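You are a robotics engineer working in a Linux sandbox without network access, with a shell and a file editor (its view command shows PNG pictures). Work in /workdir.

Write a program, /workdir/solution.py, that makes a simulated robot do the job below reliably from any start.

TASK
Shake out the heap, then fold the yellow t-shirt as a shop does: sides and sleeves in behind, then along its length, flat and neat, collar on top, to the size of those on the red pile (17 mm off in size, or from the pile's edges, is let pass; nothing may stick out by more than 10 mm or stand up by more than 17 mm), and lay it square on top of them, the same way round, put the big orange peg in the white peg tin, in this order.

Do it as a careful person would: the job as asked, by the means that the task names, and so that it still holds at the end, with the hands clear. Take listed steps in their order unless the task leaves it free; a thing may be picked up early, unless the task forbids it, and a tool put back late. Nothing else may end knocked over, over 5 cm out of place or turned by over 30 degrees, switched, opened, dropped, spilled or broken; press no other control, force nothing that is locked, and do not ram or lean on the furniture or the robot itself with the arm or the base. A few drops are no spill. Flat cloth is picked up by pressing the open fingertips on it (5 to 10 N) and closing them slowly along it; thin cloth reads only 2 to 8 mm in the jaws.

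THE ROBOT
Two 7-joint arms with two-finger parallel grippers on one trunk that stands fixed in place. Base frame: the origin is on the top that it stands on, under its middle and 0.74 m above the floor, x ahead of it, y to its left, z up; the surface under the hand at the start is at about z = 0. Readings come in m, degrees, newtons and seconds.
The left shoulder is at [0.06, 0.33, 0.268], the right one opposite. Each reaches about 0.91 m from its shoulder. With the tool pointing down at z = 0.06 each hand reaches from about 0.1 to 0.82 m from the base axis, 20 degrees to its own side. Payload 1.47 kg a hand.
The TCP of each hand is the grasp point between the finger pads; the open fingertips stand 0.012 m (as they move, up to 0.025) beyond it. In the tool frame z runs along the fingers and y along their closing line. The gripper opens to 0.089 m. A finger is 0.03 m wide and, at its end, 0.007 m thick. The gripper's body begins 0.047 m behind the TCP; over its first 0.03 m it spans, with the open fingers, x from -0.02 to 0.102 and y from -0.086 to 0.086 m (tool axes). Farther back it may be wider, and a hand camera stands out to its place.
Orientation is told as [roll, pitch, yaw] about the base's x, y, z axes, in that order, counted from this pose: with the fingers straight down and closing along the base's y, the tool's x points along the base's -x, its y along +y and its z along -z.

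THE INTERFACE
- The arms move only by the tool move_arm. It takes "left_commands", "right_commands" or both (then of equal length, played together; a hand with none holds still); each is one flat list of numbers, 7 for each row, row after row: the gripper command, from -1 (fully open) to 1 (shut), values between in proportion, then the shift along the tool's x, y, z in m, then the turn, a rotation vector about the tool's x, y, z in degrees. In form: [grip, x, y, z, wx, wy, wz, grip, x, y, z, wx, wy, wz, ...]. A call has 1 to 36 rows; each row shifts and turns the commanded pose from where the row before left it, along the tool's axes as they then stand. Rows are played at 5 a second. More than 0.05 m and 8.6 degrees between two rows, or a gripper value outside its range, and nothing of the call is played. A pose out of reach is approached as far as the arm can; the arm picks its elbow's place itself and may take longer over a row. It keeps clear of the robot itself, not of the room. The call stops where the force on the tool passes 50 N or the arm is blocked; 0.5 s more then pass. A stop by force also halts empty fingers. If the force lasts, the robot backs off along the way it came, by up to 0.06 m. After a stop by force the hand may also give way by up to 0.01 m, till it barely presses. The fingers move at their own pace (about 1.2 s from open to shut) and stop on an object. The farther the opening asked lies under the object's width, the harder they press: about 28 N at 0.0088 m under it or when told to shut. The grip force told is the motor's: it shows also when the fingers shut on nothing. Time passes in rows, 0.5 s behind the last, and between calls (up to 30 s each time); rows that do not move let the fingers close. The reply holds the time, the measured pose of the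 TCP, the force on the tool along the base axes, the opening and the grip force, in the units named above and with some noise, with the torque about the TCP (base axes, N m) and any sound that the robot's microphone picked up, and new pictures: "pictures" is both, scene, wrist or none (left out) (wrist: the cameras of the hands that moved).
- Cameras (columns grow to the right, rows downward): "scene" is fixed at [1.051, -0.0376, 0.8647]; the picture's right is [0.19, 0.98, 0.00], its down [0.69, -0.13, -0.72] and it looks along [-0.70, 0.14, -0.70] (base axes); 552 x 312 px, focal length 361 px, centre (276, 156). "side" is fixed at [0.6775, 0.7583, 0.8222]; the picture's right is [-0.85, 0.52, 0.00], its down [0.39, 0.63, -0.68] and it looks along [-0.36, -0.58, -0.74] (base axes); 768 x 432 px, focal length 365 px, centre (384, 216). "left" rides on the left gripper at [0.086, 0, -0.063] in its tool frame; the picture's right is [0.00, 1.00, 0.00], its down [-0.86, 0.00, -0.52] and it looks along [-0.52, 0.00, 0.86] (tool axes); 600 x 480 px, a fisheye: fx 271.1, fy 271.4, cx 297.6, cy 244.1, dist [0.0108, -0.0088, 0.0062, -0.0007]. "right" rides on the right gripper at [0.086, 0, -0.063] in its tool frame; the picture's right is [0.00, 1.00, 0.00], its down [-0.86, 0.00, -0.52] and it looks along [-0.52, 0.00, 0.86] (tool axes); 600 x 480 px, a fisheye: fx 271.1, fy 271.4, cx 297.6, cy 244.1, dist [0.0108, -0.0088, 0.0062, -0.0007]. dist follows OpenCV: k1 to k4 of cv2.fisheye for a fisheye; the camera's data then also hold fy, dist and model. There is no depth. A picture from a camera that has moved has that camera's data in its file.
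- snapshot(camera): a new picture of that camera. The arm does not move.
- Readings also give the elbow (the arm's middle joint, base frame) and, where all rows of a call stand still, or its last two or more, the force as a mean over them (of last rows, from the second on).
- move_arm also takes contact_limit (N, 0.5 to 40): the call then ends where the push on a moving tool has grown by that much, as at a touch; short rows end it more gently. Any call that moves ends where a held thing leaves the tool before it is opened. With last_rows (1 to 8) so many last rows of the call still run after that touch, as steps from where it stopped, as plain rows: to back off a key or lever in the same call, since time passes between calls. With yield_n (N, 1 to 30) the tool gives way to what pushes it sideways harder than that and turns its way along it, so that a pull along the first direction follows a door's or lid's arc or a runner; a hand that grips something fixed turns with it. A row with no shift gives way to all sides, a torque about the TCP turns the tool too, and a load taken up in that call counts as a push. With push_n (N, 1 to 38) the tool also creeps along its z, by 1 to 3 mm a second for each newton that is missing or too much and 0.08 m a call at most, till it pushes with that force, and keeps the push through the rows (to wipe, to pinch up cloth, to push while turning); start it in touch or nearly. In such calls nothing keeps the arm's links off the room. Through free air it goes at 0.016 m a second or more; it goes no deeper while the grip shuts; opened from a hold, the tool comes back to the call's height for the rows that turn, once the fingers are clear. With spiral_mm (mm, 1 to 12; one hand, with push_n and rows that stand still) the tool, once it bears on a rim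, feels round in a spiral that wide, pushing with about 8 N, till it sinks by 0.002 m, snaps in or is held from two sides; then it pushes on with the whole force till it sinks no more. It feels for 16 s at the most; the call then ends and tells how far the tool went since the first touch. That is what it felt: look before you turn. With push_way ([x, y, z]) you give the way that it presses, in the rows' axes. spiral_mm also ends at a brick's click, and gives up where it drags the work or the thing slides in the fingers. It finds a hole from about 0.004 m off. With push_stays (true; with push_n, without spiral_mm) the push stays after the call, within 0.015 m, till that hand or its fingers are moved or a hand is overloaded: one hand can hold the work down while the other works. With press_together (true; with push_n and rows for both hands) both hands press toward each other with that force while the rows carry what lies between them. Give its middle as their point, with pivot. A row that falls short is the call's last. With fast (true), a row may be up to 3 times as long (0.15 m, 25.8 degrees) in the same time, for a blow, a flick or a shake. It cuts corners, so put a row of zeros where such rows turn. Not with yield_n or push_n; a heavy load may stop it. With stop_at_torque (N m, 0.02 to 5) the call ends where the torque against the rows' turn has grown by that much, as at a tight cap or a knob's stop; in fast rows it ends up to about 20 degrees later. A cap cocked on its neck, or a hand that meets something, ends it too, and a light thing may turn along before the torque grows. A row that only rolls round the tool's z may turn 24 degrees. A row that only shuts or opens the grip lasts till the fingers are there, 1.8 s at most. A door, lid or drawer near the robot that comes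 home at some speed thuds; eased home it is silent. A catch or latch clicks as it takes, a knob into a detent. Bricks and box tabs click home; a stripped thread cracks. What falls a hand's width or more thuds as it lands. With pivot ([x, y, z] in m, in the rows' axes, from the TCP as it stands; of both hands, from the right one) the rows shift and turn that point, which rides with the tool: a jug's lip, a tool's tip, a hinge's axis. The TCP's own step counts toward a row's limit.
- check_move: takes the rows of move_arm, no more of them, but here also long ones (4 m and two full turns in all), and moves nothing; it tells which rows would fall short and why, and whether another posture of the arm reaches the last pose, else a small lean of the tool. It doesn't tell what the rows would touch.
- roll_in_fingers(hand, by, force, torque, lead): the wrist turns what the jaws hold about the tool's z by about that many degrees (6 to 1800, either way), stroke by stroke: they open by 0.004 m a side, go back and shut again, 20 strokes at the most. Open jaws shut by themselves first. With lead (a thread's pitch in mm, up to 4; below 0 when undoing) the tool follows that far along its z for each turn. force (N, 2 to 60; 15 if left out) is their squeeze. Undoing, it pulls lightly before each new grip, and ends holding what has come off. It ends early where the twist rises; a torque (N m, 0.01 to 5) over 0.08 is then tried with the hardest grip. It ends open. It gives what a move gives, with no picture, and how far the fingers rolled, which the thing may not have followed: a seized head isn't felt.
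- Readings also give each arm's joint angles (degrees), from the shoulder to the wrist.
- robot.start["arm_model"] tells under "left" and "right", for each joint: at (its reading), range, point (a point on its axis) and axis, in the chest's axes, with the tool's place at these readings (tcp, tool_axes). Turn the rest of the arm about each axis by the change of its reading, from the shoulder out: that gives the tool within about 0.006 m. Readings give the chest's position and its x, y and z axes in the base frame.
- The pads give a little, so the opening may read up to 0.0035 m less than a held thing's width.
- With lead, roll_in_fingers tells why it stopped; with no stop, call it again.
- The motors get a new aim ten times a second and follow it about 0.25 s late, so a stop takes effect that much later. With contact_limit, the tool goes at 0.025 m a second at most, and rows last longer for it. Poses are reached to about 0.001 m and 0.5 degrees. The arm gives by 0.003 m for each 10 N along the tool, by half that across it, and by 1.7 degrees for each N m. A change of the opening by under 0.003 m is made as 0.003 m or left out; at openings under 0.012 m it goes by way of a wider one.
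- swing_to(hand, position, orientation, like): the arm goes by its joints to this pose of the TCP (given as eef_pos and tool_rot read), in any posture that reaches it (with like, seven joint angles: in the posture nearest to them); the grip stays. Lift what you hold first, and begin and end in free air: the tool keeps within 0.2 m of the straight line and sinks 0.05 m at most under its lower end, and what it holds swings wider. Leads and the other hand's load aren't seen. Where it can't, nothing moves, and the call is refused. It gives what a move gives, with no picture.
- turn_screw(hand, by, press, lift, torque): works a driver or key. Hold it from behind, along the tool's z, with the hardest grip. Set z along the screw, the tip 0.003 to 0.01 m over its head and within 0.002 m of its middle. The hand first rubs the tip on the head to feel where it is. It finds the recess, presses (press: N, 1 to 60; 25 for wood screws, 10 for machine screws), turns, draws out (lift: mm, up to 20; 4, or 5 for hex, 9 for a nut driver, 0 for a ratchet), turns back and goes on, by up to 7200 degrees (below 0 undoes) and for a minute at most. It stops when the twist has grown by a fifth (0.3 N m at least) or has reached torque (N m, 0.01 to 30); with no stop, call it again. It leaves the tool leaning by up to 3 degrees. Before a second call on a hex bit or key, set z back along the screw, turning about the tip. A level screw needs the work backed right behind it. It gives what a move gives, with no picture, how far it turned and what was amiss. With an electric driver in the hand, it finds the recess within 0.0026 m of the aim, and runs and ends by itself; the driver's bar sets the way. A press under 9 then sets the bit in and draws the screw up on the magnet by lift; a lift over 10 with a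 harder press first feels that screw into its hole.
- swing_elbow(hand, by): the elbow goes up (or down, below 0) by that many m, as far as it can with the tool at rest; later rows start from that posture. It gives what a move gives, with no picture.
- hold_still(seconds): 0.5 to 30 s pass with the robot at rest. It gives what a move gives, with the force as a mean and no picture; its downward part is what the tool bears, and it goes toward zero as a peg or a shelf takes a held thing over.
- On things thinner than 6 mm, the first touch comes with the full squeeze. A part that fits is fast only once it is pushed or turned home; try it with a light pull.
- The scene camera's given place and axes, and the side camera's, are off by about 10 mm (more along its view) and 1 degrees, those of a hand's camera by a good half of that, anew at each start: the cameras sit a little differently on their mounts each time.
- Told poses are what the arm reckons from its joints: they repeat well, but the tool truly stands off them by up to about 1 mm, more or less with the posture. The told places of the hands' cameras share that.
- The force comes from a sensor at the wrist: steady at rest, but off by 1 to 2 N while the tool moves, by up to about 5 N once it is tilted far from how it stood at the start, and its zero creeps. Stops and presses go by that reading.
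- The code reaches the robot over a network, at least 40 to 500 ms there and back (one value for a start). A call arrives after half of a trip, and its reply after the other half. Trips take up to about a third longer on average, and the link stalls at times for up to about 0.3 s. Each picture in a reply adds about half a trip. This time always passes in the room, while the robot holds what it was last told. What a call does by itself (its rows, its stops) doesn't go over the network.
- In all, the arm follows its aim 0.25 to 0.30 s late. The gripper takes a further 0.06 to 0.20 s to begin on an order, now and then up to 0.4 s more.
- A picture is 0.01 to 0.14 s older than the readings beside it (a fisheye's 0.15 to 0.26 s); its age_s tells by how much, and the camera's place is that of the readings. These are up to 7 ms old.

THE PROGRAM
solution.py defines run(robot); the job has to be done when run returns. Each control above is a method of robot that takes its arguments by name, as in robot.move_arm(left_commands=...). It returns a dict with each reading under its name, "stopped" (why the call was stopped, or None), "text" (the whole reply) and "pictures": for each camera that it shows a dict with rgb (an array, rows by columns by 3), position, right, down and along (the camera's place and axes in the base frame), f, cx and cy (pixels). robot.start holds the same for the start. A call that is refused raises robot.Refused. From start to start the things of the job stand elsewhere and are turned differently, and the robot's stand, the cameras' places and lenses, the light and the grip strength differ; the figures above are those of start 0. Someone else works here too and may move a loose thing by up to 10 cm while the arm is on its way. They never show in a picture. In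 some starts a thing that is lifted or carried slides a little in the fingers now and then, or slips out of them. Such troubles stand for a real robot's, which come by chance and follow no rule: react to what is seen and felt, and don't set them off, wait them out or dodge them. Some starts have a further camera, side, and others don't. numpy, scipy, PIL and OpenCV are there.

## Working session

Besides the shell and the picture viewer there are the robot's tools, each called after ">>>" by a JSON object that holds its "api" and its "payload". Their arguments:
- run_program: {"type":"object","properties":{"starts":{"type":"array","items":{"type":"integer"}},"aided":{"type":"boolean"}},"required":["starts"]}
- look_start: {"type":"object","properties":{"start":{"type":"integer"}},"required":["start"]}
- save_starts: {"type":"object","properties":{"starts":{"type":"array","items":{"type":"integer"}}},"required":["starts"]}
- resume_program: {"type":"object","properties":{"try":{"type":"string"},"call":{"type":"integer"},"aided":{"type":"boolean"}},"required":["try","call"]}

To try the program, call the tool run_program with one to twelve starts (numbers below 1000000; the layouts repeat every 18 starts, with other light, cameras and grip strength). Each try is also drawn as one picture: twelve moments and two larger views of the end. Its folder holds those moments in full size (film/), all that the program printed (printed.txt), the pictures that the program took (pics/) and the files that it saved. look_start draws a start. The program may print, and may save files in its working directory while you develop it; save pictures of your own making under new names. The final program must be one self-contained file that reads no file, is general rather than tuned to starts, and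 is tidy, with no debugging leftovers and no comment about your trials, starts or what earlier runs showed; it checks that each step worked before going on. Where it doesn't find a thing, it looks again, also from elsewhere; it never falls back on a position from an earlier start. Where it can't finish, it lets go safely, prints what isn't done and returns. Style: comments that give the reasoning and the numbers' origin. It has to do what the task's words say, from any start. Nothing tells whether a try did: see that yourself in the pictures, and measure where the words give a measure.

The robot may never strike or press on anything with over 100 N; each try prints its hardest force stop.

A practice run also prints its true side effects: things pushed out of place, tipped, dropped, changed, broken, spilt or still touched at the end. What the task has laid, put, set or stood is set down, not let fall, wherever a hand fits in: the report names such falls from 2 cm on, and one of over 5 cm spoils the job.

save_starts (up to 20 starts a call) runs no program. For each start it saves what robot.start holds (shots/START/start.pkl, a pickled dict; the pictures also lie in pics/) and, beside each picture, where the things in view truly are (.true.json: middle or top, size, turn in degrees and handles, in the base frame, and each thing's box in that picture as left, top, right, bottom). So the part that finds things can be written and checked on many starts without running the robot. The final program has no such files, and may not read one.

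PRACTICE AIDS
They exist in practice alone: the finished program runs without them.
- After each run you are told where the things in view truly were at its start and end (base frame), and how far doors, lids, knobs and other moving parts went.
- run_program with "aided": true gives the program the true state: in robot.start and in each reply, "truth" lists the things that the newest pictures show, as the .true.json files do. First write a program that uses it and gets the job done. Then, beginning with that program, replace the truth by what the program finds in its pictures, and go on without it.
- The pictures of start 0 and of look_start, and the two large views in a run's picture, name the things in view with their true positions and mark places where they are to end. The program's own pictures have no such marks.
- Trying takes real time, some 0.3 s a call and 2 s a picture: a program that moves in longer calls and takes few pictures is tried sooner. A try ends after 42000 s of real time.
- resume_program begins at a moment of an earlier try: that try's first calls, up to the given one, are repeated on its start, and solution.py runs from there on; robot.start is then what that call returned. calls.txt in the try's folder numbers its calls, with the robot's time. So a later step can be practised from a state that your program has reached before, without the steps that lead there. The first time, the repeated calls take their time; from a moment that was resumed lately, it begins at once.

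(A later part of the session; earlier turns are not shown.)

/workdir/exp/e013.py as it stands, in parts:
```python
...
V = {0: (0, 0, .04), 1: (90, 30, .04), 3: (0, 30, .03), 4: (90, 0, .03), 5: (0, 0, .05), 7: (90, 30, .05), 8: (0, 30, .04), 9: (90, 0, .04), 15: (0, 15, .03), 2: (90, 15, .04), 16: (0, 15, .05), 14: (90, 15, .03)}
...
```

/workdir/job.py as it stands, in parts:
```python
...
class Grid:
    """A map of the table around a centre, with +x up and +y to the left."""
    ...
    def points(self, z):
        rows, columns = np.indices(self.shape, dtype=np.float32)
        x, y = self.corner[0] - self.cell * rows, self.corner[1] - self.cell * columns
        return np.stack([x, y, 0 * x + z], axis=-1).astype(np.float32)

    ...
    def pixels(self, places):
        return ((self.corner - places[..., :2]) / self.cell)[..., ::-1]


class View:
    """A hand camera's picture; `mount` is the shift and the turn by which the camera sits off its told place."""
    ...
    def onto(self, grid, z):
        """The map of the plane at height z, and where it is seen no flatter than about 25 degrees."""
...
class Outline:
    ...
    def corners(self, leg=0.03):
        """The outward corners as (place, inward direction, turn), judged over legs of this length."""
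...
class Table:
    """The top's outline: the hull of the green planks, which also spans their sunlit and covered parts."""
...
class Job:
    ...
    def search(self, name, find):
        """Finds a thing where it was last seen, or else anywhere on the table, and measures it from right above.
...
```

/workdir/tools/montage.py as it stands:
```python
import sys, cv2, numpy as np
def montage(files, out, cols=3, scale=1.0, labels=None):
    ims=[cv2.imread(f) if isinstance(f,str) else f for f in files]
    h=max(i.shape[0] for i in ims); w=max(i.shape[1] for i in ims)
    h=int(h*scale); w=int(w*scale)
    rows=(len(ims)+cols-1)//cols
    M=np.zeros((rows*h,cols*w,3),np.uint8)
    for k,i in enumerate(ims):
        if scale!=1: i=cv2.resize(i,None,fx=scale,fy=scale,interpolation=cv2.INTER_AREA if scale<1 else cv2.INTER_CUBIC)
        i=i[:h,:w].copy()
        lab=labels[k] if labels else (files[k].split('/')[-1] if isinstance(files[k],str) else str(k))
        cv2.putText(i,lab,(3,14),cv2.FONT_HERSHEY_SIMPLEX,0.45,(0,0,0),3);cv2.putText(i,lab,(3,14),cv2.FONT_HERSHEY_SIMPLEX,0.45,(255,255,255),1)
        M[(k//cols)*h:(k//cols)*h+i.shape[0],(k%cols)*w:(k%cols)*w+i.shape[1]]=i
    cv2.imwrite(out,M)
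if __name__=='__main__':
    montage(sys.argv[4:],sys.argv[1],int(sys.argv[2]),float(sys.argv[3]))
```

>>> {"api": "run_program", "payload": {"starts": [0,1,3,4,5,7,8,9,15,2,16,14], "aided": true}}

```text
start 0: the program ran to its end; ended at 202 s after 54 calls; force stops 0; side effects: none; picture: runs/013_start0/film.png
truly, at the start (base frame, m): yellow t-shirt middle [0.572, 0.541, 0.032], its own corners (two of the hem, then the upper outer ends) [[0.494, 0.527, 0.001], [0.565, 0.544, 0.001], [0.633, 0.45, 0.001], [0.508, 0.611, 0.001]], the middle of its top edge [0.658, 0.529, 0.005], 20% lying open; big orange peg middle [0.241, -0.28, 0.008], turned 5.0 degrees; white peg tin top [0.376, -0.403, 0.004], turned 172.0 degrees; folded red t-shirt middle [0.24, 0.526, 0.031], turned -110.0 degrees; folded red t-shirt middle [0.236, 0.533, 0.01], turned -112.0 degrees; teal swim shorts middle [0.545, -0.371, 0.031], its own corners (two of the hem, then the upper outer ends) [[0.502, -0.339, 0.001], [0.531, -0.451, 0.001], [0.578, -0.413, 0.004], [0.599, -0.378, 0.001]], the middle of its top edge [0.655, -0.394, 0.02], 24% lying open; white peg tin middle [0.376, -0.403, 0.03], turned -98.0 degrees
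truly, at the end (base frame, m): yellow t-shirt middle [0.424, 0.017, 0.008], its own corners (two of the hem, then the upper outer ends) [[0.285, -0.131, 0.002], [0.286, 0.16, 0.002], [0.512, 0.221, 0.017], [0.526, -0.218, 0.001]], the middle of its top edge [0.532, 0.024, 0.002], 70% lying open; big orange peg middle [0.241, -0.28, 0.008], turned 5.0 degrees; white peg tin top [0.376, -0.403, 0.004], turned 172.0 degrees; teal swim shorts middle [0.544, -0.37, 0.03], its own corners (two of the hem, then the upper outer ends) [[0.502, -0.339, 0.001], [0.531, -0.451, 0.001], [0.578, -0.413, 0.004], [0.599, -0.378, 0.001]], the middle of its top edge [0.655, -0.394, 0.021], 24% lying open; white peg tin middle [0.376, -0.403, 0.03], turned -98.0 degrees; folded blue swim shorts middle [0.524, 0.214, -0.177], turned -89.0 degrees; folded blue swim shorts middle [0.508, 0.214, -0.193], turned -91.0 degrees; folded red t-shirt middle [0.24, 0.526, 0.031], turned -110.0 degrees; folded red t-shirt middle [0.236, 0.533, 0.01], turned -112.0 degrees
n)); print('flat', file=sys.stderr)
            ~~~~~~~~^^
  File "solution.py", line 873, in spread
    raise Setback("the shirt would not lie flat")
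<run_path>.Setback: the shirt would not lie flat

real 5150 calls 54

start 1: the program ran to its end; ended at 221 s after 57 calls; force stops 0; side effects: none; picture: runs/013_start1/film.png
truly, at the start (base frame, m): yellow t-shirt middle [0.58, 0.581, 0.032], its own corners (two of the hem, then the upper outer ends) [[0.502, 0.573, 0.001], [0.574, 0.585, 0.001], [0.635, 0.486, 0.001], [0.521, 0.655, 0.001]], the middle of its top edge [0.665, 0.563, 0.005], 20% lying open; big orange peg middle [0.297, -0.254, 0.008], turned -26.0 degrees; white peg tin top [0.372, -0.382, 0.004], turned -163.0 degrees; folded red t-shirt middle [0.329, 0.521, 0.031], turned -66.0 degrees; white peg tin middle [0.372, -0.382, 0.03], turned -73.0 degrees; folded red t-shirt middle [0.321, 0.523, 0.01], turned -68.0 degrees
truly, at the end (base frame, m): yellow t-shirt middle [0.439, 0.019, 0.007], its own corners (two of the hem, then the upper outer ends) [[0.515, -0.205, 0.023], [0.344, -0.013, 0.016], [0.517, 0.219, 0.017], [0.313, -0.089, 0.001]], the middle of its top edge [0.346, 0.149, 0.002], 58% lying open; big orange peg middle [0.297, -0.254, 0.008], turned -26.0 degrees; white peg tin top [0.372, -0.382, 0.004], turned -163.0 degrees; teal swim shorts middle [0.595, -0.37, 0.031], its own corners (two of the hem, then the upper outer ends) [[0.552, -0.339, 0.001], [0.582, -0.451, 0.001], [0.628, -0.412, 0.004], [0.649, -0.378, 0.001]], the middle of its top edge [0.705, -0.394, 0.02], 24% lying open; white peg tin middle [0.372, -0.382, 0.03], turned -73.0 degrees; folded blue swim shorts middle [0.573, 0.215, -0.177], turned -89.0 degrees; folded red t-shirt middle [0.329, 0.521, 0.031], turned -66.0 degrees; folded red t-shirt middle [0.321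, 0.523, 0.01], turned -68.0 degrees; beach basket middle [0.24, -0.34, -0.172], turned -90.0 degrees
n)); print('flat', file=sys.stderr)
            ~~~~~~~~^^
  File "solution.py", line 873, in spread
    raise Setback("the shirt would not lie flat")
<run_path>.Setback: the shirt would not lie flat

real 5242 calls 57

start 3: the program ran to its end; ended at 198 s after 58 calls; force stops 0; side effects: none; picture: runs/013_start3/film.png
truly, at the start (base frame, m): yellow t-shirt middle [0.621, 0.594, 0.032], its own corners (two of the hem, then the upper outer ends) [[0.541, 0.592, 0.001], [0.614, 0.598, 0.001], [0.667, 0.494, 0.001], [0.568, 0.673, 0.001]], the middle of its top edge [0.704, 0.568, 0.005], 21% lying open; big orange peg middle [0.297, -0.214, 0.008], turned 7.0 degrees; white peg tin top [0.399, -0.333, 0.004], turned -173.0 degrees; folded red t-shirt middle [0.335, 0.575, 0.031], turned -90.0 degrees; folded red t-shirt middle [0.329, 0.58, 0.01], turned -93.0 degrees; white peg tin middle [0.399, -0.333, 0.03], turned -83.0 degrees; teal swim shorts middle [0.595, -0.321, 0.031], its own corners (two of the hem, then the upper outer ends) [[0.552, -0.289, 0.001], [0.581, -0.401, 0.001], [0.628, -0.363, 0.004], [0.649, -0.329, 0.001]], the middle of its top edge [0.705, -0.344, 0.02], 24% lying open
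truly, at the end (base frame, m): yellow t-shirt middle [0.479, 0.023, 0.01], its own corners (two of the hem, then the upper outer ends) [[0.5, -0.21, 0.028], [0.354, -0.054, 0.007], [0.493, 0.263, 0.001], [0.391, -0.104, 0.004]], the middle of its top edge [0.467, 0.143, 0.002], 44% lying open; big orange peg middle [0.297, -0.214, 0.008], turned 7.0 degrees; white peg tin top [0.399, -0.333, 0.004], turned -173.0 degrees; teal swim shorts middle [0.595, -0.321, 0.031], its own corners (two of the hem, then the upper outer ends) [[0.552, -0.289, 0.001], [0.581, -0.401, 0.001], [0.628, -0.363, 0.004], [0.649, -0.329, 0.001]], the middle of its top edge [0.705, -0.344, 0.02], 24% lying open; white peg tin middle [0.399, -0.333, 0.03], turned -83.0 degrees; folded red t-shirt middle [0.335, 0.575, 0.031], turned -90.0 degrees; folded red t-shirt middle [0.329, 0.58, 0.01], turned -93.0 degrees
n)); print('flat', file=sys.stderr)
            ~~~~~~~~^^
  File "solution.py", line 873, in spread
    raise Setback("the shirt would not lie flat")
<run_path>.Setback: the shirt would not lie flat

real 4810 calls 58

start 4: the program ran to its end; ended at 201 s after 59 calls; force stops 0; side effects: none; picture: runs/013_start4/film.png
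truly, at the start (base frame, m): yellow t-shirt middle [0.595, 0.464, 0.032], its own corners (two of the hem, then the upper outer ends) [[0.517, 0.479, 0.001], [0.59, 0.469, 0.001], [0.619, 0.356, 0.001], [0.561, 0.552, 0.001]], the middle of its top edge [0.671, 0.422, 0.005], 20% lying open; big orange peg middle [0.309, -0.285, 0.008], turned -2.0 degrees; white peg tin top [0.42, -0.354, 0.004], turned -151.0 degrees; white peg tin middle [0.42, -0.354, 0.03], turned -61.0 degrees; folded red t-shirt middle [0.304, 0.53, 0.031], turned -102.0 degrees; folded red t-shirt middle [0.299, 0.537, 0.01], turned -105.0 degrees
truly, at the end (base frame, m): yellow t-shirt middle [0.441, 0.011, 0.009], its own corners (two of the hem, then the upper outer ends) [[0.478, -0.223, 0.002], [0.381, -0.173, 0.009], [0.339, 0.121, 0.012], [0.3, 0.053, 0.01]], the middle of its top edge [0.498, 0.216, 0.011], 51% lying open; big orange peg middle [0.309, -0.285, 0.008], turned -2.0 degrees; white peg tin top [0.42, -0.354, 0.004], turned -151.0 degrees; teal swim shorts middle [0.595, -0.371, 0.031], its own corners (two of the hem, then the upper outer ends) [[0.552, -0.339, 0.001], [0.581, -0.451, 0.001], [0.628, -0.413, 0.004], [0.649, -0.379, 0.001]], the middle of its top edge [0.705, -0.394, 0.02], 24% lying open; white peg tin middle [0.42, -0.354, 0.03], turned -61.0 degrees; folded red t-shirt middle [0.304, 0.53, 0.031], turned -102.0 degrees; folded red t-shirt middle [0.299, 0.537, 0.01], turned -105.0 degrees
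n)); print('flat', file=sys.stderr)
            ~~~~~~~~^^
  File "solution.py", line 873, in spread
    raise Setback("the shirt would not lie flat")
<run_path>.Setback: the shirt would not lie flat

real 5090 calls 59

start 5: the program ran to its end; ended at 203 s after 60 calls; force stops 0; side effects: none; picture: runs/013_start5/film.png
truly, at the start (base frame, m): yellow t-shirt middle [0.596, 0.315, 0.032], its own corners (two of the hem, then the upper outer ends) [[0.518, 0.305, 0.001], [0.589, 0.318, 0.001], [0.653, 0.221, 0.001], [0.536, 0.388, 0.001]], the middle of its top edge [0.682, 0.299, 0.005], 21% lying open; big orange peg middle [0.311, -0.439, 0.008], turned 1.0 degrees; white peg tin top [0.341, -0.543, 0.004], turned 21.0 degrees
truly, at the end (base frame, m): yellow t-shirt middle [0.439, -0.01, 0.009], its own corners (two of the hem, then the upper outer ends) [[0.284, -0.173, 0.003], [0.248, 0.108, 0.008], [0.525, 0.218, 0.01], [0.513, -0.22, 0.01]], the middle of its top edge [0.437, 0.018, 0.002], 66% lying open; big orange peg middle [0.311, -0.439, 0.008], turned 1.0 degrees; white peg tin top [0.341, -0.543, 0.004], turned 21.0 degrees; folded red t-shirt middle [0.32, 0.402, 0.031], turned -95.0 degrees; folded red t-shirt middle [0.314, 0.408, 0.01], turned -98.0 degrees; teal swim shorts middle [0.595, -0.521, 0.031], its own corners (two of the hem, then the upper outer ends) [[0.552, -0.489, 0.001], [0.581, -0.601, 0.001], [0.628, -0.563, 0.004], [0.648, -0.529, 0.001]], the middle of its top edge [0.705, -0.544, 0.02], 24% lying open; folded blue swim shorts middle [0.573, 0.064, -0.177], turned -89.0 degrees; folded blue swim shorts middle [0.558, 0.063, -0.193], turned -91.0 degrees; white peg tin middle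 [0.341, -0.543, 0.03], turned 111.0 degrees
n)); print('flat', file=sys.stderr)
            ~~~~~~~~^^
  File "solution.py", line 873, in spread
    raise Setback("the shirt would not lie flat")
<run_path>.Setback: the shirt would not lie flat

real 4815 calls 60

start 7: the program ran to its end; ended at 253 s after 65 calls; force stops 0; side effects: none; picture: runs/013_start7/film.png
truly, at the start (base frame, m): yellow t-shirt middle [0.564, 0.561, 0.032], its own corners (two of the hem, then the upper outer ends) [[0.485, 0.558, 0.001], [0.558, 0.565, 0.001], [0.612, 0.461, 0.001], [0.511, 0.639, 0.001]], the middle of its top edge [0.648, 0.537, 0.005], 21% lying open; big orange peg middle [0.259, -0.231, 0.008], turned 14.0 degrees; white peg tin top [0.331, -0.358, 0.004], turned -178.0 degrees; folded red t-shirt middle [0.291, 0.521, 0.031], turned -82.0 degrees; white peg tin middle [0.331, -0.358, 0.03], turned -88.0 degrees; folded red t-shirt middle [0.285, 0.526, 0.01], turned -85.0 degrees
truly, at the end (base frame, m): yellow t-shirt middle [0.312, 0.523, 0.06], its own corners (two of the hem, then the upper outer ends) [[0.24, 0.625, 0.049], [0.362, 0.449, 0.061], [0.32, 0.54, 0.048], [0.422, 0.598, 0.026]], the middle of its top edge [0.407, 0.555, 0.03], 27% lying open; big orange peg middle [0.259, -0.231, 0.008], turned 14.0 degrees; white peg tin top [0.331, -0.358, 0.004], turned -178.0 degrees; folded red t-shirt middle [0.291, 0.521, 0.031], turned -82.0 degrees; folded red t-shirt middle [0.285, 0.526, 0.01], turned -85.0 degrees; white peg tin middle [0.331, -0.358, 0.03], turned -88.0 degrees; teal swim shorts middle [0.545, -0.371, 0.031], its own corners (two of the hem, then the upper outer ends) [[0.502, -0.339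, 0.001], [0.531, -0.451, 0.001], [0.578, -0.413, 0.004], [0.599, -0.378, 0.001]], the middle of its top edge [0.655, -0.394, 0.02], 24% lying open
flat
folded 0.195 x 0.228 out 0.012
stacked 0.187 x 0.220 out 0.017 (np.float64(-0.00016361754258742542), np.float64(0.07435693110228392))
real 5291 calls 65

start 8: the program ran to its end; ended at 202 s after 56 calls; force stops 0; side effects: none; picture: runs/013_start8/film.png
truly, at the start (base frame, m): yellow t-shirt middle [0.582, 0.424, 0.032], its own corners (two of the hem, then the upper outer ends) [[0.502, 0.422, 0.001], [0.575, 0.428, 0.001], [0.627, 0.324, 0.001], [0.529, 0.503, 0.001]], the middle of its top edge [0.664, 0.398, 0.005], 21% lying open; big orange peg middle [0.311, -0.376, 0.008], turned 3.0 degrees; white peg tin top [0.398, -0.558, 0.004], turned -179.0 degrees; folded red t-shirt middle [0.35, 0.328, 0.031], turned -106.0 degrees; folded red t-shirt middle [0.346, 0.335, 0.01], turned -108.0 degrees; white peg tin middle [0.398, -0.558, 0.03], turned -89.0 degrees
truly, at the end (base frame, m): yellow t-shirt middle [0.448, -0.036, 0.01], its own corners (two of the hem, then the upper outer ends) [[0.475, -0.283, 0.023], [0.393, -0.186, 0.004], [0.339, 0.091, 0.011], [0.389, -0.028, 0.001]], the middle of its top edge [0.54, 0.155, 0.002], 55% lying open; big orange peg middle [0.311, -0.376, 0.008], turned 3.0 degrees; white peg tin top [0.398, -0.558, 0.004], turned -179.0 degrees; folded red t-shirt middle [0.35, 0.328, 0.031], turned -106.0 degrees; folded red t-shirt middle [0.346, 0.335, 0.01], turned -108.0 degrees; teal swim shorts middle [0.595, -0.521, 0.031], its own corners (two of the hem, then the upper outer ends) [[0.552, -0.489, 0.001], [0.581, -0.601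, 0.001], [0.628, -0.563, 0.004], [0.648, -0.529, 0.001]], the middle of its top edge [0.705, -0.544, 0.02], 24% lying open; folded blue swim shorts middle [0.573, 0.064, -0.177], turned -89.0 degrees; folded blue swim shorts middle [0.558, 0.063, -0.193], turned -91.0 degrees; white peg tin middle [0.398, -0.558, 0.03], turned -89.0 degrees
n)); print('flat', file=sys.stderr)
            ~~~~~~~~^^
  File "solution.py", line 873, in spread
    raise Setback("the shirt would not lie flat")
<run_path>.Setback: the shirt would not lie flat

real 4779 calls 56

start 9: the program ran to its end; ended at 198 s after 55 calls; force stops 0; side effects: none; picture: runs/013_start9/film.png
truly, at the start (base frame, m): yellow t-shirt middle [0.605, 0.409, 0.032], its own corners (two of the hem, then the upper outer ends) [[0.526, 0.404, 0.001], [0.598, 0.413, 0.001], [0.655, 0.311, 0.001], [0.55, 0.486, 0.001]], the middle of its top edge [0.689, 0.387, 0.005], 21% lying open; big orange peg middle [0.301, -0.406, 0.008], turned -10.0 degrees; white peg tin top [0.366, -0.536, 0.004], turned 156.0 degrees; folded red t-shirt middle [0.294, 0.398, 0.031], turned -77.0 degrees; folded red t-shirt middle [0.287, 0.402, 0.01], turned -80.0 degrees; white peg tin middle [0.366, -0.536, 0.03], turned -114.0 degrees; teal swim shorts middle [0.595, -0.521, 0.031], its own corners (two of the hem, then the upper outer ends) [[0.552, -0.489, 0.001], [0.581, -0.601, 0.001], [0.628, -0.563, 0.004], [0.648, -0.529, 0.001]], the middle of its top edge [0.705, -0.544, 0.02], 24% lying open
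truly, at the end (base frame, m): yellow t-shirt middle [0.427, 0.02, 0.006], its own corners (two of the hem, then the upper outer ends) [[0.51, -0.231, 0.016], [0.33, -0.012, 0.016], [0.514, 0.227, 0.012], [0.301, -0.083, 0.001]], the middle of its top edge [0.331, 0.155, 0.002], 62% lying open; big orange peg middle [0.301, -0.406, 0.008], turned -10.0 degrees; white peg tin top [0.366, -0.536, 0.004], turned 156.0 degrees; folded red t-shirt middle [0.294, 0.398, 0.031], turned -77.0 degrees; teal swim shorts middle [0.595, -0.521, 0.031], its own corners (two of the hem, then the upper outer ends) [[0.552, -0.489, 0.001], [0.581, -0.601, 0.001], [0.628, -0.563, 0.004], [0.648, -0.529, 0.001]], the middle of its top edge [0.705, -0.544, 0.02], 24% lying open; folded red t-shirt middle [0.287, 0.402, 0.01], turned -80.0 degrees; white peg tin middle [0.366, -0.536, 0.03], turned -114.0 degrees; folded blue swim shorts middle [0.573, 0.064, -0.177], turned -89.0 degrees; folded blue swim shorts middle [0.558, 0.063, -0.193], turned -91.0 degrees
n)); print('flat', file=sys.stderr)
            ~~~~~~~~^^
  File "solution.py", line 873, in spread
    raise Setback("the shirt would not lie flat")
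<run_path>.Setback: the shirt would not lie flat

real 5048 calls 55

start 15: the program ran to its end; ended at 188 s after 54 calls; force stops 0; side effects: none; picture: runs/013_start15/film.png
truly, at the start (base frame, m): yellow t-shirt middle [0.616, 0.438, 0.032], its own corners (two of the hem, then the upper outer ends) [[0.537, 0.434, 0.001], [0.609, 0.442, 0.001], [0.665, 0.339, 0.001], [0.561, 0.515, 0.001]], the middle of its top edge [0.7, 0.415, 0.005], 21% lying open; big orange peg middle [0.292, -0.411, 0.008], turned -15.0 degrees; white peg tin top [0.344, -0.507, 0.004], turned -157.0 degrees; folded red t-shirt middle [0.294, 0.375, 0.031], turned -84.0 degrees; folded red t-shirt middle [0.287, 0.38, 0.01], turned -86.0 degrees
truly, at the end (base frame, m): yellow t-shirt middle [0.435, 0.033, 0.007], its own corners (two of the hem, then the upper outer ends) [[0.261, -0.123, 0.008], [0.257, 0.179, 0.004], [0.531, 0.208, 0.007], [0.51, -0.208, 0.002]], the middle of its top edge [0.422, 0.03, 0.002], 67% lying open; big orange peg middle [0.292, -0.411, 0.008], turned -15.0 degrees; white peg tin top [0.344, -0.507, 0.004], turned -157.0 degrees; folded red t-shirt middle [0.294, 0.375, 0.031], turned -84.0 degrees; folded red t-shirt middle [0.287, 0.38, 0.01], turned -86.0 degrees; teal swim shorts middle [0.595, -0.521, 0.031], its own corners (two of the hem, then the upper outer ends) [[0.552, -0.489, 0.001], [0.581, -0.601, 0.001], [0.628, -0.563, 0.004], [0.648, -0.529, 0.001]], the middle of its top edge [0.705, -0.544, 0.02], 24% lying open; white peg tin middle [0.344, -0.507, 0.03], turned -67.0 degrees
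n)); print('flat', file=sys.stderr)
            ~~~~~~~~^^
  File "solution.py", line 873, in spread
    raise Setback("the shirt would not lie flat")
<run_path>.Setback: the shirt would not lie flat

real 5050 calls 54

start 2: the program ran to its end; ended at 182 s after 52 calls; force stops 0; side effects: none; picture: runs/013_start2/film.png
truly, at the start (base frame, m): yellow t-shirt middle [0.523, 0.472, 0.032], its own corners (two of the hem, then the upper outer ends) [[0.444, 0.482, 0.001], [0.517, 0.477, 0.001], [0.553, 0.366, 0.001], [0.483, 0.558, 0.001]], the middle of its top edge [0.601, 0.435, 0.005], 21% lying open; big orange peg middle [0.212, -0.23, 0.008], turned 10.0 degrees; white peg tin top [0.324, -0.349, 0.004], turned 161.0 degrees; orange hand towel middle [0.74, 0.152, 0.573], its own corners [[0.736, 0.301, 0.428], [0.722, 0.008, 0.423], [0.743, 0.004, 0.432], [0.748, 0.301, 0.427]], 5% lying open
truly, at the end (base frame, m): yellow t-shirt middle [0.463, 0.0, 0.007], its own corners (two of the hem, then the upper outer ends) [[0.485, -0.192, 0.003], [0.303, -0.02, 0.002], [0.491, 0.224, 0.011], [0.326, -0.118, 0.006]], the middle of its top edge [0.413, 0.125, 0.002], 51% lying open; big orange peg middle [0.212, -0.23, 0.008], turned 10.0 degrees; white peg tin top [0.324, -0.349, 0.004], turned 161.0 degrees; teal swim shorts middle [0.495, -0.371, 0.031], its own corners (two of the hem, then the upper outer ends) [[0.452, -0.339, 0.001], [0.481, -0.451, 0.001], [0.528, -0.413, 0.004], [0.549, -0.378, 0.001]], the middle of its top edge [0.605, -0.394, 0.02], 24% lying open; white peg tin middle [0.324, -0.349, 0.03], turned -109.0 degrees; folded blue swim shorts middle [0.474, 0.214, -0.177], turned -89.0 degrees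; folded blue swim shorts middle [0.458, 0.214, -0.193], turned -91.0 degrees; folded red t-shirt middle [0.206, 0.546, 0.031], turned -82.0 degrees; folded red t-shirt middle [0.199, 0.551, 0.01], turned -84.0 degrees
n)); print('flat', file=sys.stderr)
            ~~~~~~~~^^
  File "solution.py", line 873, in spread
    raise Setback("the shirt would not lie flat")
<run_path>.Setback: the shirt would not lie flat

real 4898 calls 52

start 16: the program ran to its end; ended at 196 s after 57 calls; force stops 0; side effects: none; picture: runs/013_start16/film.png
truly, at the start (base frame, m): yellow t-shirt middle [0.605, 0.315, 0.032], its own corners (two of the hem, then the upper outer ends) [[0.527, 0.329, 0.001], [0.599, 0.32, 0.001], [0.631, 0.208, 0.001], [0.569, 0.403, 0.001]], the middle of its top edge [0.682, 0.275, 0.005], 21% lying open; big orange peg middle [0.296, -0.533, 0.008], turned -4.0 degrees; white peg tin top [0.433, -0.628, 0.004], turned -176.0 degrees; white peg tin middle [0.433, -0.628, 0.03], turned -86.0 degrees; orange hand towel middle [0.84, -0.097, 0.573], its own corners [[0.836, 0.052, 0.428], [0.822, -0.242, 0.423], [0.843, -0.246, 0.432], [0.848, 0.051, 0.427]], 5% lying open
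truly, at the end (base frame, m): yellow t-shirt middle [0.429, -0.019, 0.009], its own corners (two of the hem, then the upper outer ends) [[0.519, -0.271, 0.003], [0.297, -0.08, 0.024], [0.485, 0.19, 0.004], [0.336, -0.102, 0.001]], the middle of its top edge [0.385, 0.127, 0.002], 51% lying open; big orange peg middle [0.296, -0.533, 0.008], turned -4.0 degrees; white peg tin top [0.433, -0.628, 0.004], turned -176.0 degrees; folded red t-shirt middle [0.317, 0.299, 0.031], turned -89.0 degrees; folded red t-shirt middle [0.311, 0.305, 0.01], turned -91.0 degrees; teal swim shorts middle [0.595, -0.62, 0.031], its own corners (two of the hem, then the upper outer ends) [[0.552, -0.589, 0.001], [0.582, -0.701, 0.001], [0.628, -0.662, 0.004], [0.649, -0.628, 0.001]], the middle of its top edge [0.705, -0.644, 0.02], 24% lying open; white peg tin middle [0.433, -0.628, 0.03], turned -86.0 degrees; folded blue swim shorts middle [0.573, -0.035, -0.177], turned -89.0 degrees; folded blue swim shorts middle [0.558, -0.036, -0.193], turned -91.0 degrees
n)); print('flat', file=sys.stderr)
            ~~~~~~~~^^
  File "solution.py", line 873, in spread
    raise Setback("the shirt would not lie flat")
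<run_path>.Setback: the shirt would not lie flat

real 4956 calls 57

start 14: the program ran to its end; ended at 186 s after 57 calls; force stops 0; side effects: none; picture: runs/013_start14/film.png
truly, at the start (base frame, m): yellow t-shirt middle [0.526, 0.562, 0.032], its own corners (two of the hem, then the upper outer ends) [[0.447, 0.559, 0.001], [0.519, 0.566, 0.001], [0.574, 0.463, 0.001], [0.472, 0.64, 0.001]], the middle of its top edge [0.61, 0.538, 0.005], 21% lying open; big orange peg middle [0.201, -0.185, 0.008], turned -3.0 degrees; white peg tin top [0.3, -0.32, 0.004], turned -145.0 degrees; folded red t-shirt middle [0.24, 0.601, 0.031], turned -82.0 degrees; folded red t-shirt middle [0.233, 0.606, 0.01], turned -85.0 degrees; teal swim shorts middle [0.495, -0.32, 0.031], its own corners (two of the hem, then the upper outer ends) [[0.452, -0.289, 0.001], [0.482, -0.401, 0.001], [0.528, -0.362, 0.004], [0.549, -0.328, 0.001]], the middle of its top edge [0.605, -0.344, 0.02], 24% lying open; white peg tin middle [0.3, -0.32, 0.03], turned -55.0 degrees
truly, at the end (base frame, m): yellow t-shirt middle [0.437, 0.082, 0.006], its own corners (two of the hem, then the upper outer ends) [[0.266, -0.093, 0.004], [0.294, 0.207, 0.002], [0.531, 0.3, 0.005], [0.513, -0.134, 0.018]], the middle of its top edge [0.437, 0.102, 0.007], 65% lying open; big orange peg middle [0.201, -0.185, 0.008], turned -3.0 degrees; white peg tin top [0.3, -0.32, 0.004], turned -145.0 degrees; teal swim shorts middle [0.495, -0.32, 0.031], its own corners (two of the hem, then the upper outer ends) [[0.452, -0.289, 0.001], [0.482, -0.401, 0.001], [0.528, -0.362, 0.004], [0.549, -0.328, 0.001]], the middle of its top edge [0.605, -0.344, 0.02], 24% lying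 open; white peg tin middle [0.3, -0.32, 0.03], turned -55.0 degrees; folded red t-shirt middle [0.24, 0.601, 0.031], turned -82.0 degrees; folded red t-shirt middle [0.233, 0.606, 0.01], turned -85.0 degrees
n)); print('flat', file=sys.stderr)
            ~~~~~~~~^^
  File "solution.py", line 873, in spread
    raise Setback("the shirt would not lie flat")
<run_path>.Setback: the shirt would not lie flat

real 4824 calls 57
```

```bash
cd /workdir && cat > tools/kv.py <<'E'
"""kv.py out.png run_glob [tags] : maps of the kept views, one row per run"""
import sys,glob,pickle,re,os; sys.path.insert(0,'/workdir'); sys.path.insert(0,'/workdir/tools')
import numpy as np, cv2
from job import *
from montage import montage
np.set_printoptions(precision=3,suppress=True,linewidth=200)
def load(f):
    d=pickle.load(open(f,'rb')); V=[]
    for pic,o,at,axes in d['views']:
        v=View(dict(pic,rgb=cv2.imdecode(pic['rgb'],1)),o,np.zeros(6)); v.at,v.axes=at,axes; V.append(v)
    d['V']=V; return d
def table(run):
    t=Table.__new__(Table); t.corners=pickle.load(open(run+'/stock.pkl','rb'))[0]; t.far_edge=np.sort(t.corners[:,0])[2]; return t
def fused(V,g,z):
    acc=0;w=0
    for v in V:
        rgb,seen=v.onto(g,z); d=np.linalg.norm(g.points(z)-v.at,axis=-1); ww=(seen*(0.2/d)**24+1e-20*0)[...,None]; acc=acc+rgb*ww; w=w+ww
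    return np.ascontiguousarray((acc/np.maximum(w,1e-30)).astype(np.uint8)[...,::-1])
def draw(f,half=(0.24,0.29),cell=0.0018,edge=True,centre=None,view=None):
    d=load(f); c=d['centre'] if d['outline'] is None else (d['outline'].min(0)+d['outline'].max(0))/2
    g=Grid(c if centre is None else centre,np.array(half),cell); im=fused(d['V'] if view is None else d['V'][view:view+1],g,d['z'])
    if edge and d['outline'] is not None: cv2.polylines(im,[g.pixels(d['outline']).round().astype(np.int32)],True,(255,0,0),1)
    return im,g,d
def files(run,pat=''): return [f for f in sorted(glob.glob(run+'/k*.pkl')) if re.search(pat,os.path.basename(f))]
def runs(b,S=None): return sorted(glob.glob(f'/workdir/runs/{b}_start*'),key=lambda r:int(r.split('start')[1])) if S is None else [f'/workdir/runs/{b}_start{s}' for s in S]
def sheet(out,R,pat,cols=None,**k):
    rows=[[(draw(f,**k)[0],r.split('start')[1]+' '+os.path.basename(f)[1:-4]) for f in files(r,pat)] for r in R]
    if cols: it=sum(rows,[])
    else:
        cols=max(map(len,rows)); z=np.zeros_like(max(rows,key=len)[0][0]); it=sum([r+[(z,'')]*(cols-len(r)) for r in rows],[])
    montage([i[0] for i in it],'/workdir/view/'+out,cols,1.0,[i[1] for i in it])
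E
python3 - <<'E'
import sys; sys.path.insert(0,'/workdir/tools')
from kv import *
R=runs('013')
sheet('a.png',R[:6],'spread|other',cell=0.0028,edge=False)
sheet('b.png',R[6:],'spread|other',cell=0.0028,edge=False)
E
for s in 0 1 2 3 4 5 7 8 9 14 15 16; do echo -n "$s: "; grep -E "^#|Trying" runs/013_start$s/log.txt | sed -E 's/^#[0-9]+ [a-z_]+ ([a-z_]+\/[a-z_]+).*/\1/' | grep -vE "search|views_of|survey|take$" | sed 's/spread\///' | uniq | tr '\n' ' '; echo; done
```

```text
0: shake take_other_end lay_by_ends/pull_taut lay_by_ends lay_by_ends/pull_taut lay_by_ends lay_by_hem/pull_taut lay_by_hem lay_by_hem/pull_taut lay_by_hem shake/alone shake take_other_end lay_by_ends/pull_taut lay_by_ends 
1: shake take_other_end lay_by_ends/pull_taut lay_by_ends lay_by_ends/pull_taut lay_by_ends lay_by_hem/pull_taut lay_by_hem lay_by_hem/pull_taut lay_by_hem lay_by_hem/pull_taut lay_by_hem shake/alone shake take_other_end lay_by_ends/pull_taut lay_by_ends 
2: shake take_other_end lay_by_ends/pull_taut lay_by_ends lay_by_hem/pull_taut lay_by_hem lay_by_hem/pull_taut lay_by_hem lay_by_hem/pull_taut lay_by_hem lay_by_ends shake/alone shake take_other_end lay_by_ends/pull_taut lay_by_ends 
3: shake take_other_end lay_by_ends/pull_taut lay_by_ends lay_by_ends/pull_taut lay_by_ends lay_by_hem/pull_taut lay_by_hem lay_by_hem/pull_taut lay_by_hem lay_by_hem/pull_taut lay_by_hem shake/alone shake take_other_end lay_by_ends/pull_taut lay_by_ends 
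4: shake take_other_end lay_by_ends/pull_taut lay_by_ends lay_by_ends/pull_taut lay_by_ends lay_by_hem/pull_taut lay_by_hem lay_by_hem/pull_taut lay_by_hem lay_by_hem/pull_taut lay_by_hem shake/alone shake take_other_end lay_by_ends/pull_taut lay_by_ends 
5: shake take_other_end lay_by_ends/pull_taut lay_by_ends lay_by_ends/pull_taut lay_by_ends lay_by_hem/pull_taut lay_by_hem lay_by_hem/pull_taut lay_by_hem lay_by_hem/pull_taut lay_by_hem shake/alone shake take_other_end lay_by_ends/pull_taut lay_by_ends 
7: shake take_other_end lay_by_ends/pull_taut lay_by_ends lay_by_ends/pull_taut lay_by_ends lay_by_hem/pull_taut lay_by_hem lay_by_hem/pull_taut lay_by_hem fold/fold_side fold/fold_length _run_code/stack 
8: shake take_other_end lay_by_ends/pull_taut lay_by_ends lay_by_ends/pull_taut lay_by_ends lay_by_hem/pull_taut lay_by_hem shake/alone shake take_other_end lay_by_ends/pull_taut lay_by_ends 
9: shake take_other_end lay_by_ends/pull_taut lay_by_ends lay_by_ends/pull_taut lay_by_ends lay_by_hem/pull_taut lay_by_hem lay_by_hem/pull_taut lay_by_hem lay_by_hem/pull_taut lay_by_hem shake/alone shake take_other_end lay_by_ends/pull_taut lay_by_ends 
14: shake take_other_end lay_by_ends/pull_taut lay_by_ends lay_by_hem/pull_taut lay_by_hem lay_by_hem/pull_taut lay_by_hem lay_by_hem/pull_taut lay_by_hem lay_by_ends/pull_taut lay_by_ends shake/alone shake take_other_end lay_by_ends/pull_taut lay_by_ends 
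15: shake take_other_end lay_by_ends/pull_taut lay_by_ends lay_by_ends/pull_taut lay_by_ends lay_by_hem/pull_taut lay_by_hem lay_by_hem/pull_taut lay_by_hem lay_by_hem/pull_taut lay_by_hem shake/alone shake take_other_end lay_by_ends/pull_taut lay_by_ends 
16: shake take_other_end lay_by_ends/pull_taut lay_by_ends lay_by_ends/pull_taut lay_by_ends lay_by_hem/pull_taut lay_by_hem lay_by_hem/pull_taut lay_by_hem lay_by_hem/pull_taut lay_by_hem shake/alone shake take_other_end lay_by_ends/pull_taut lay_by_ends 
```

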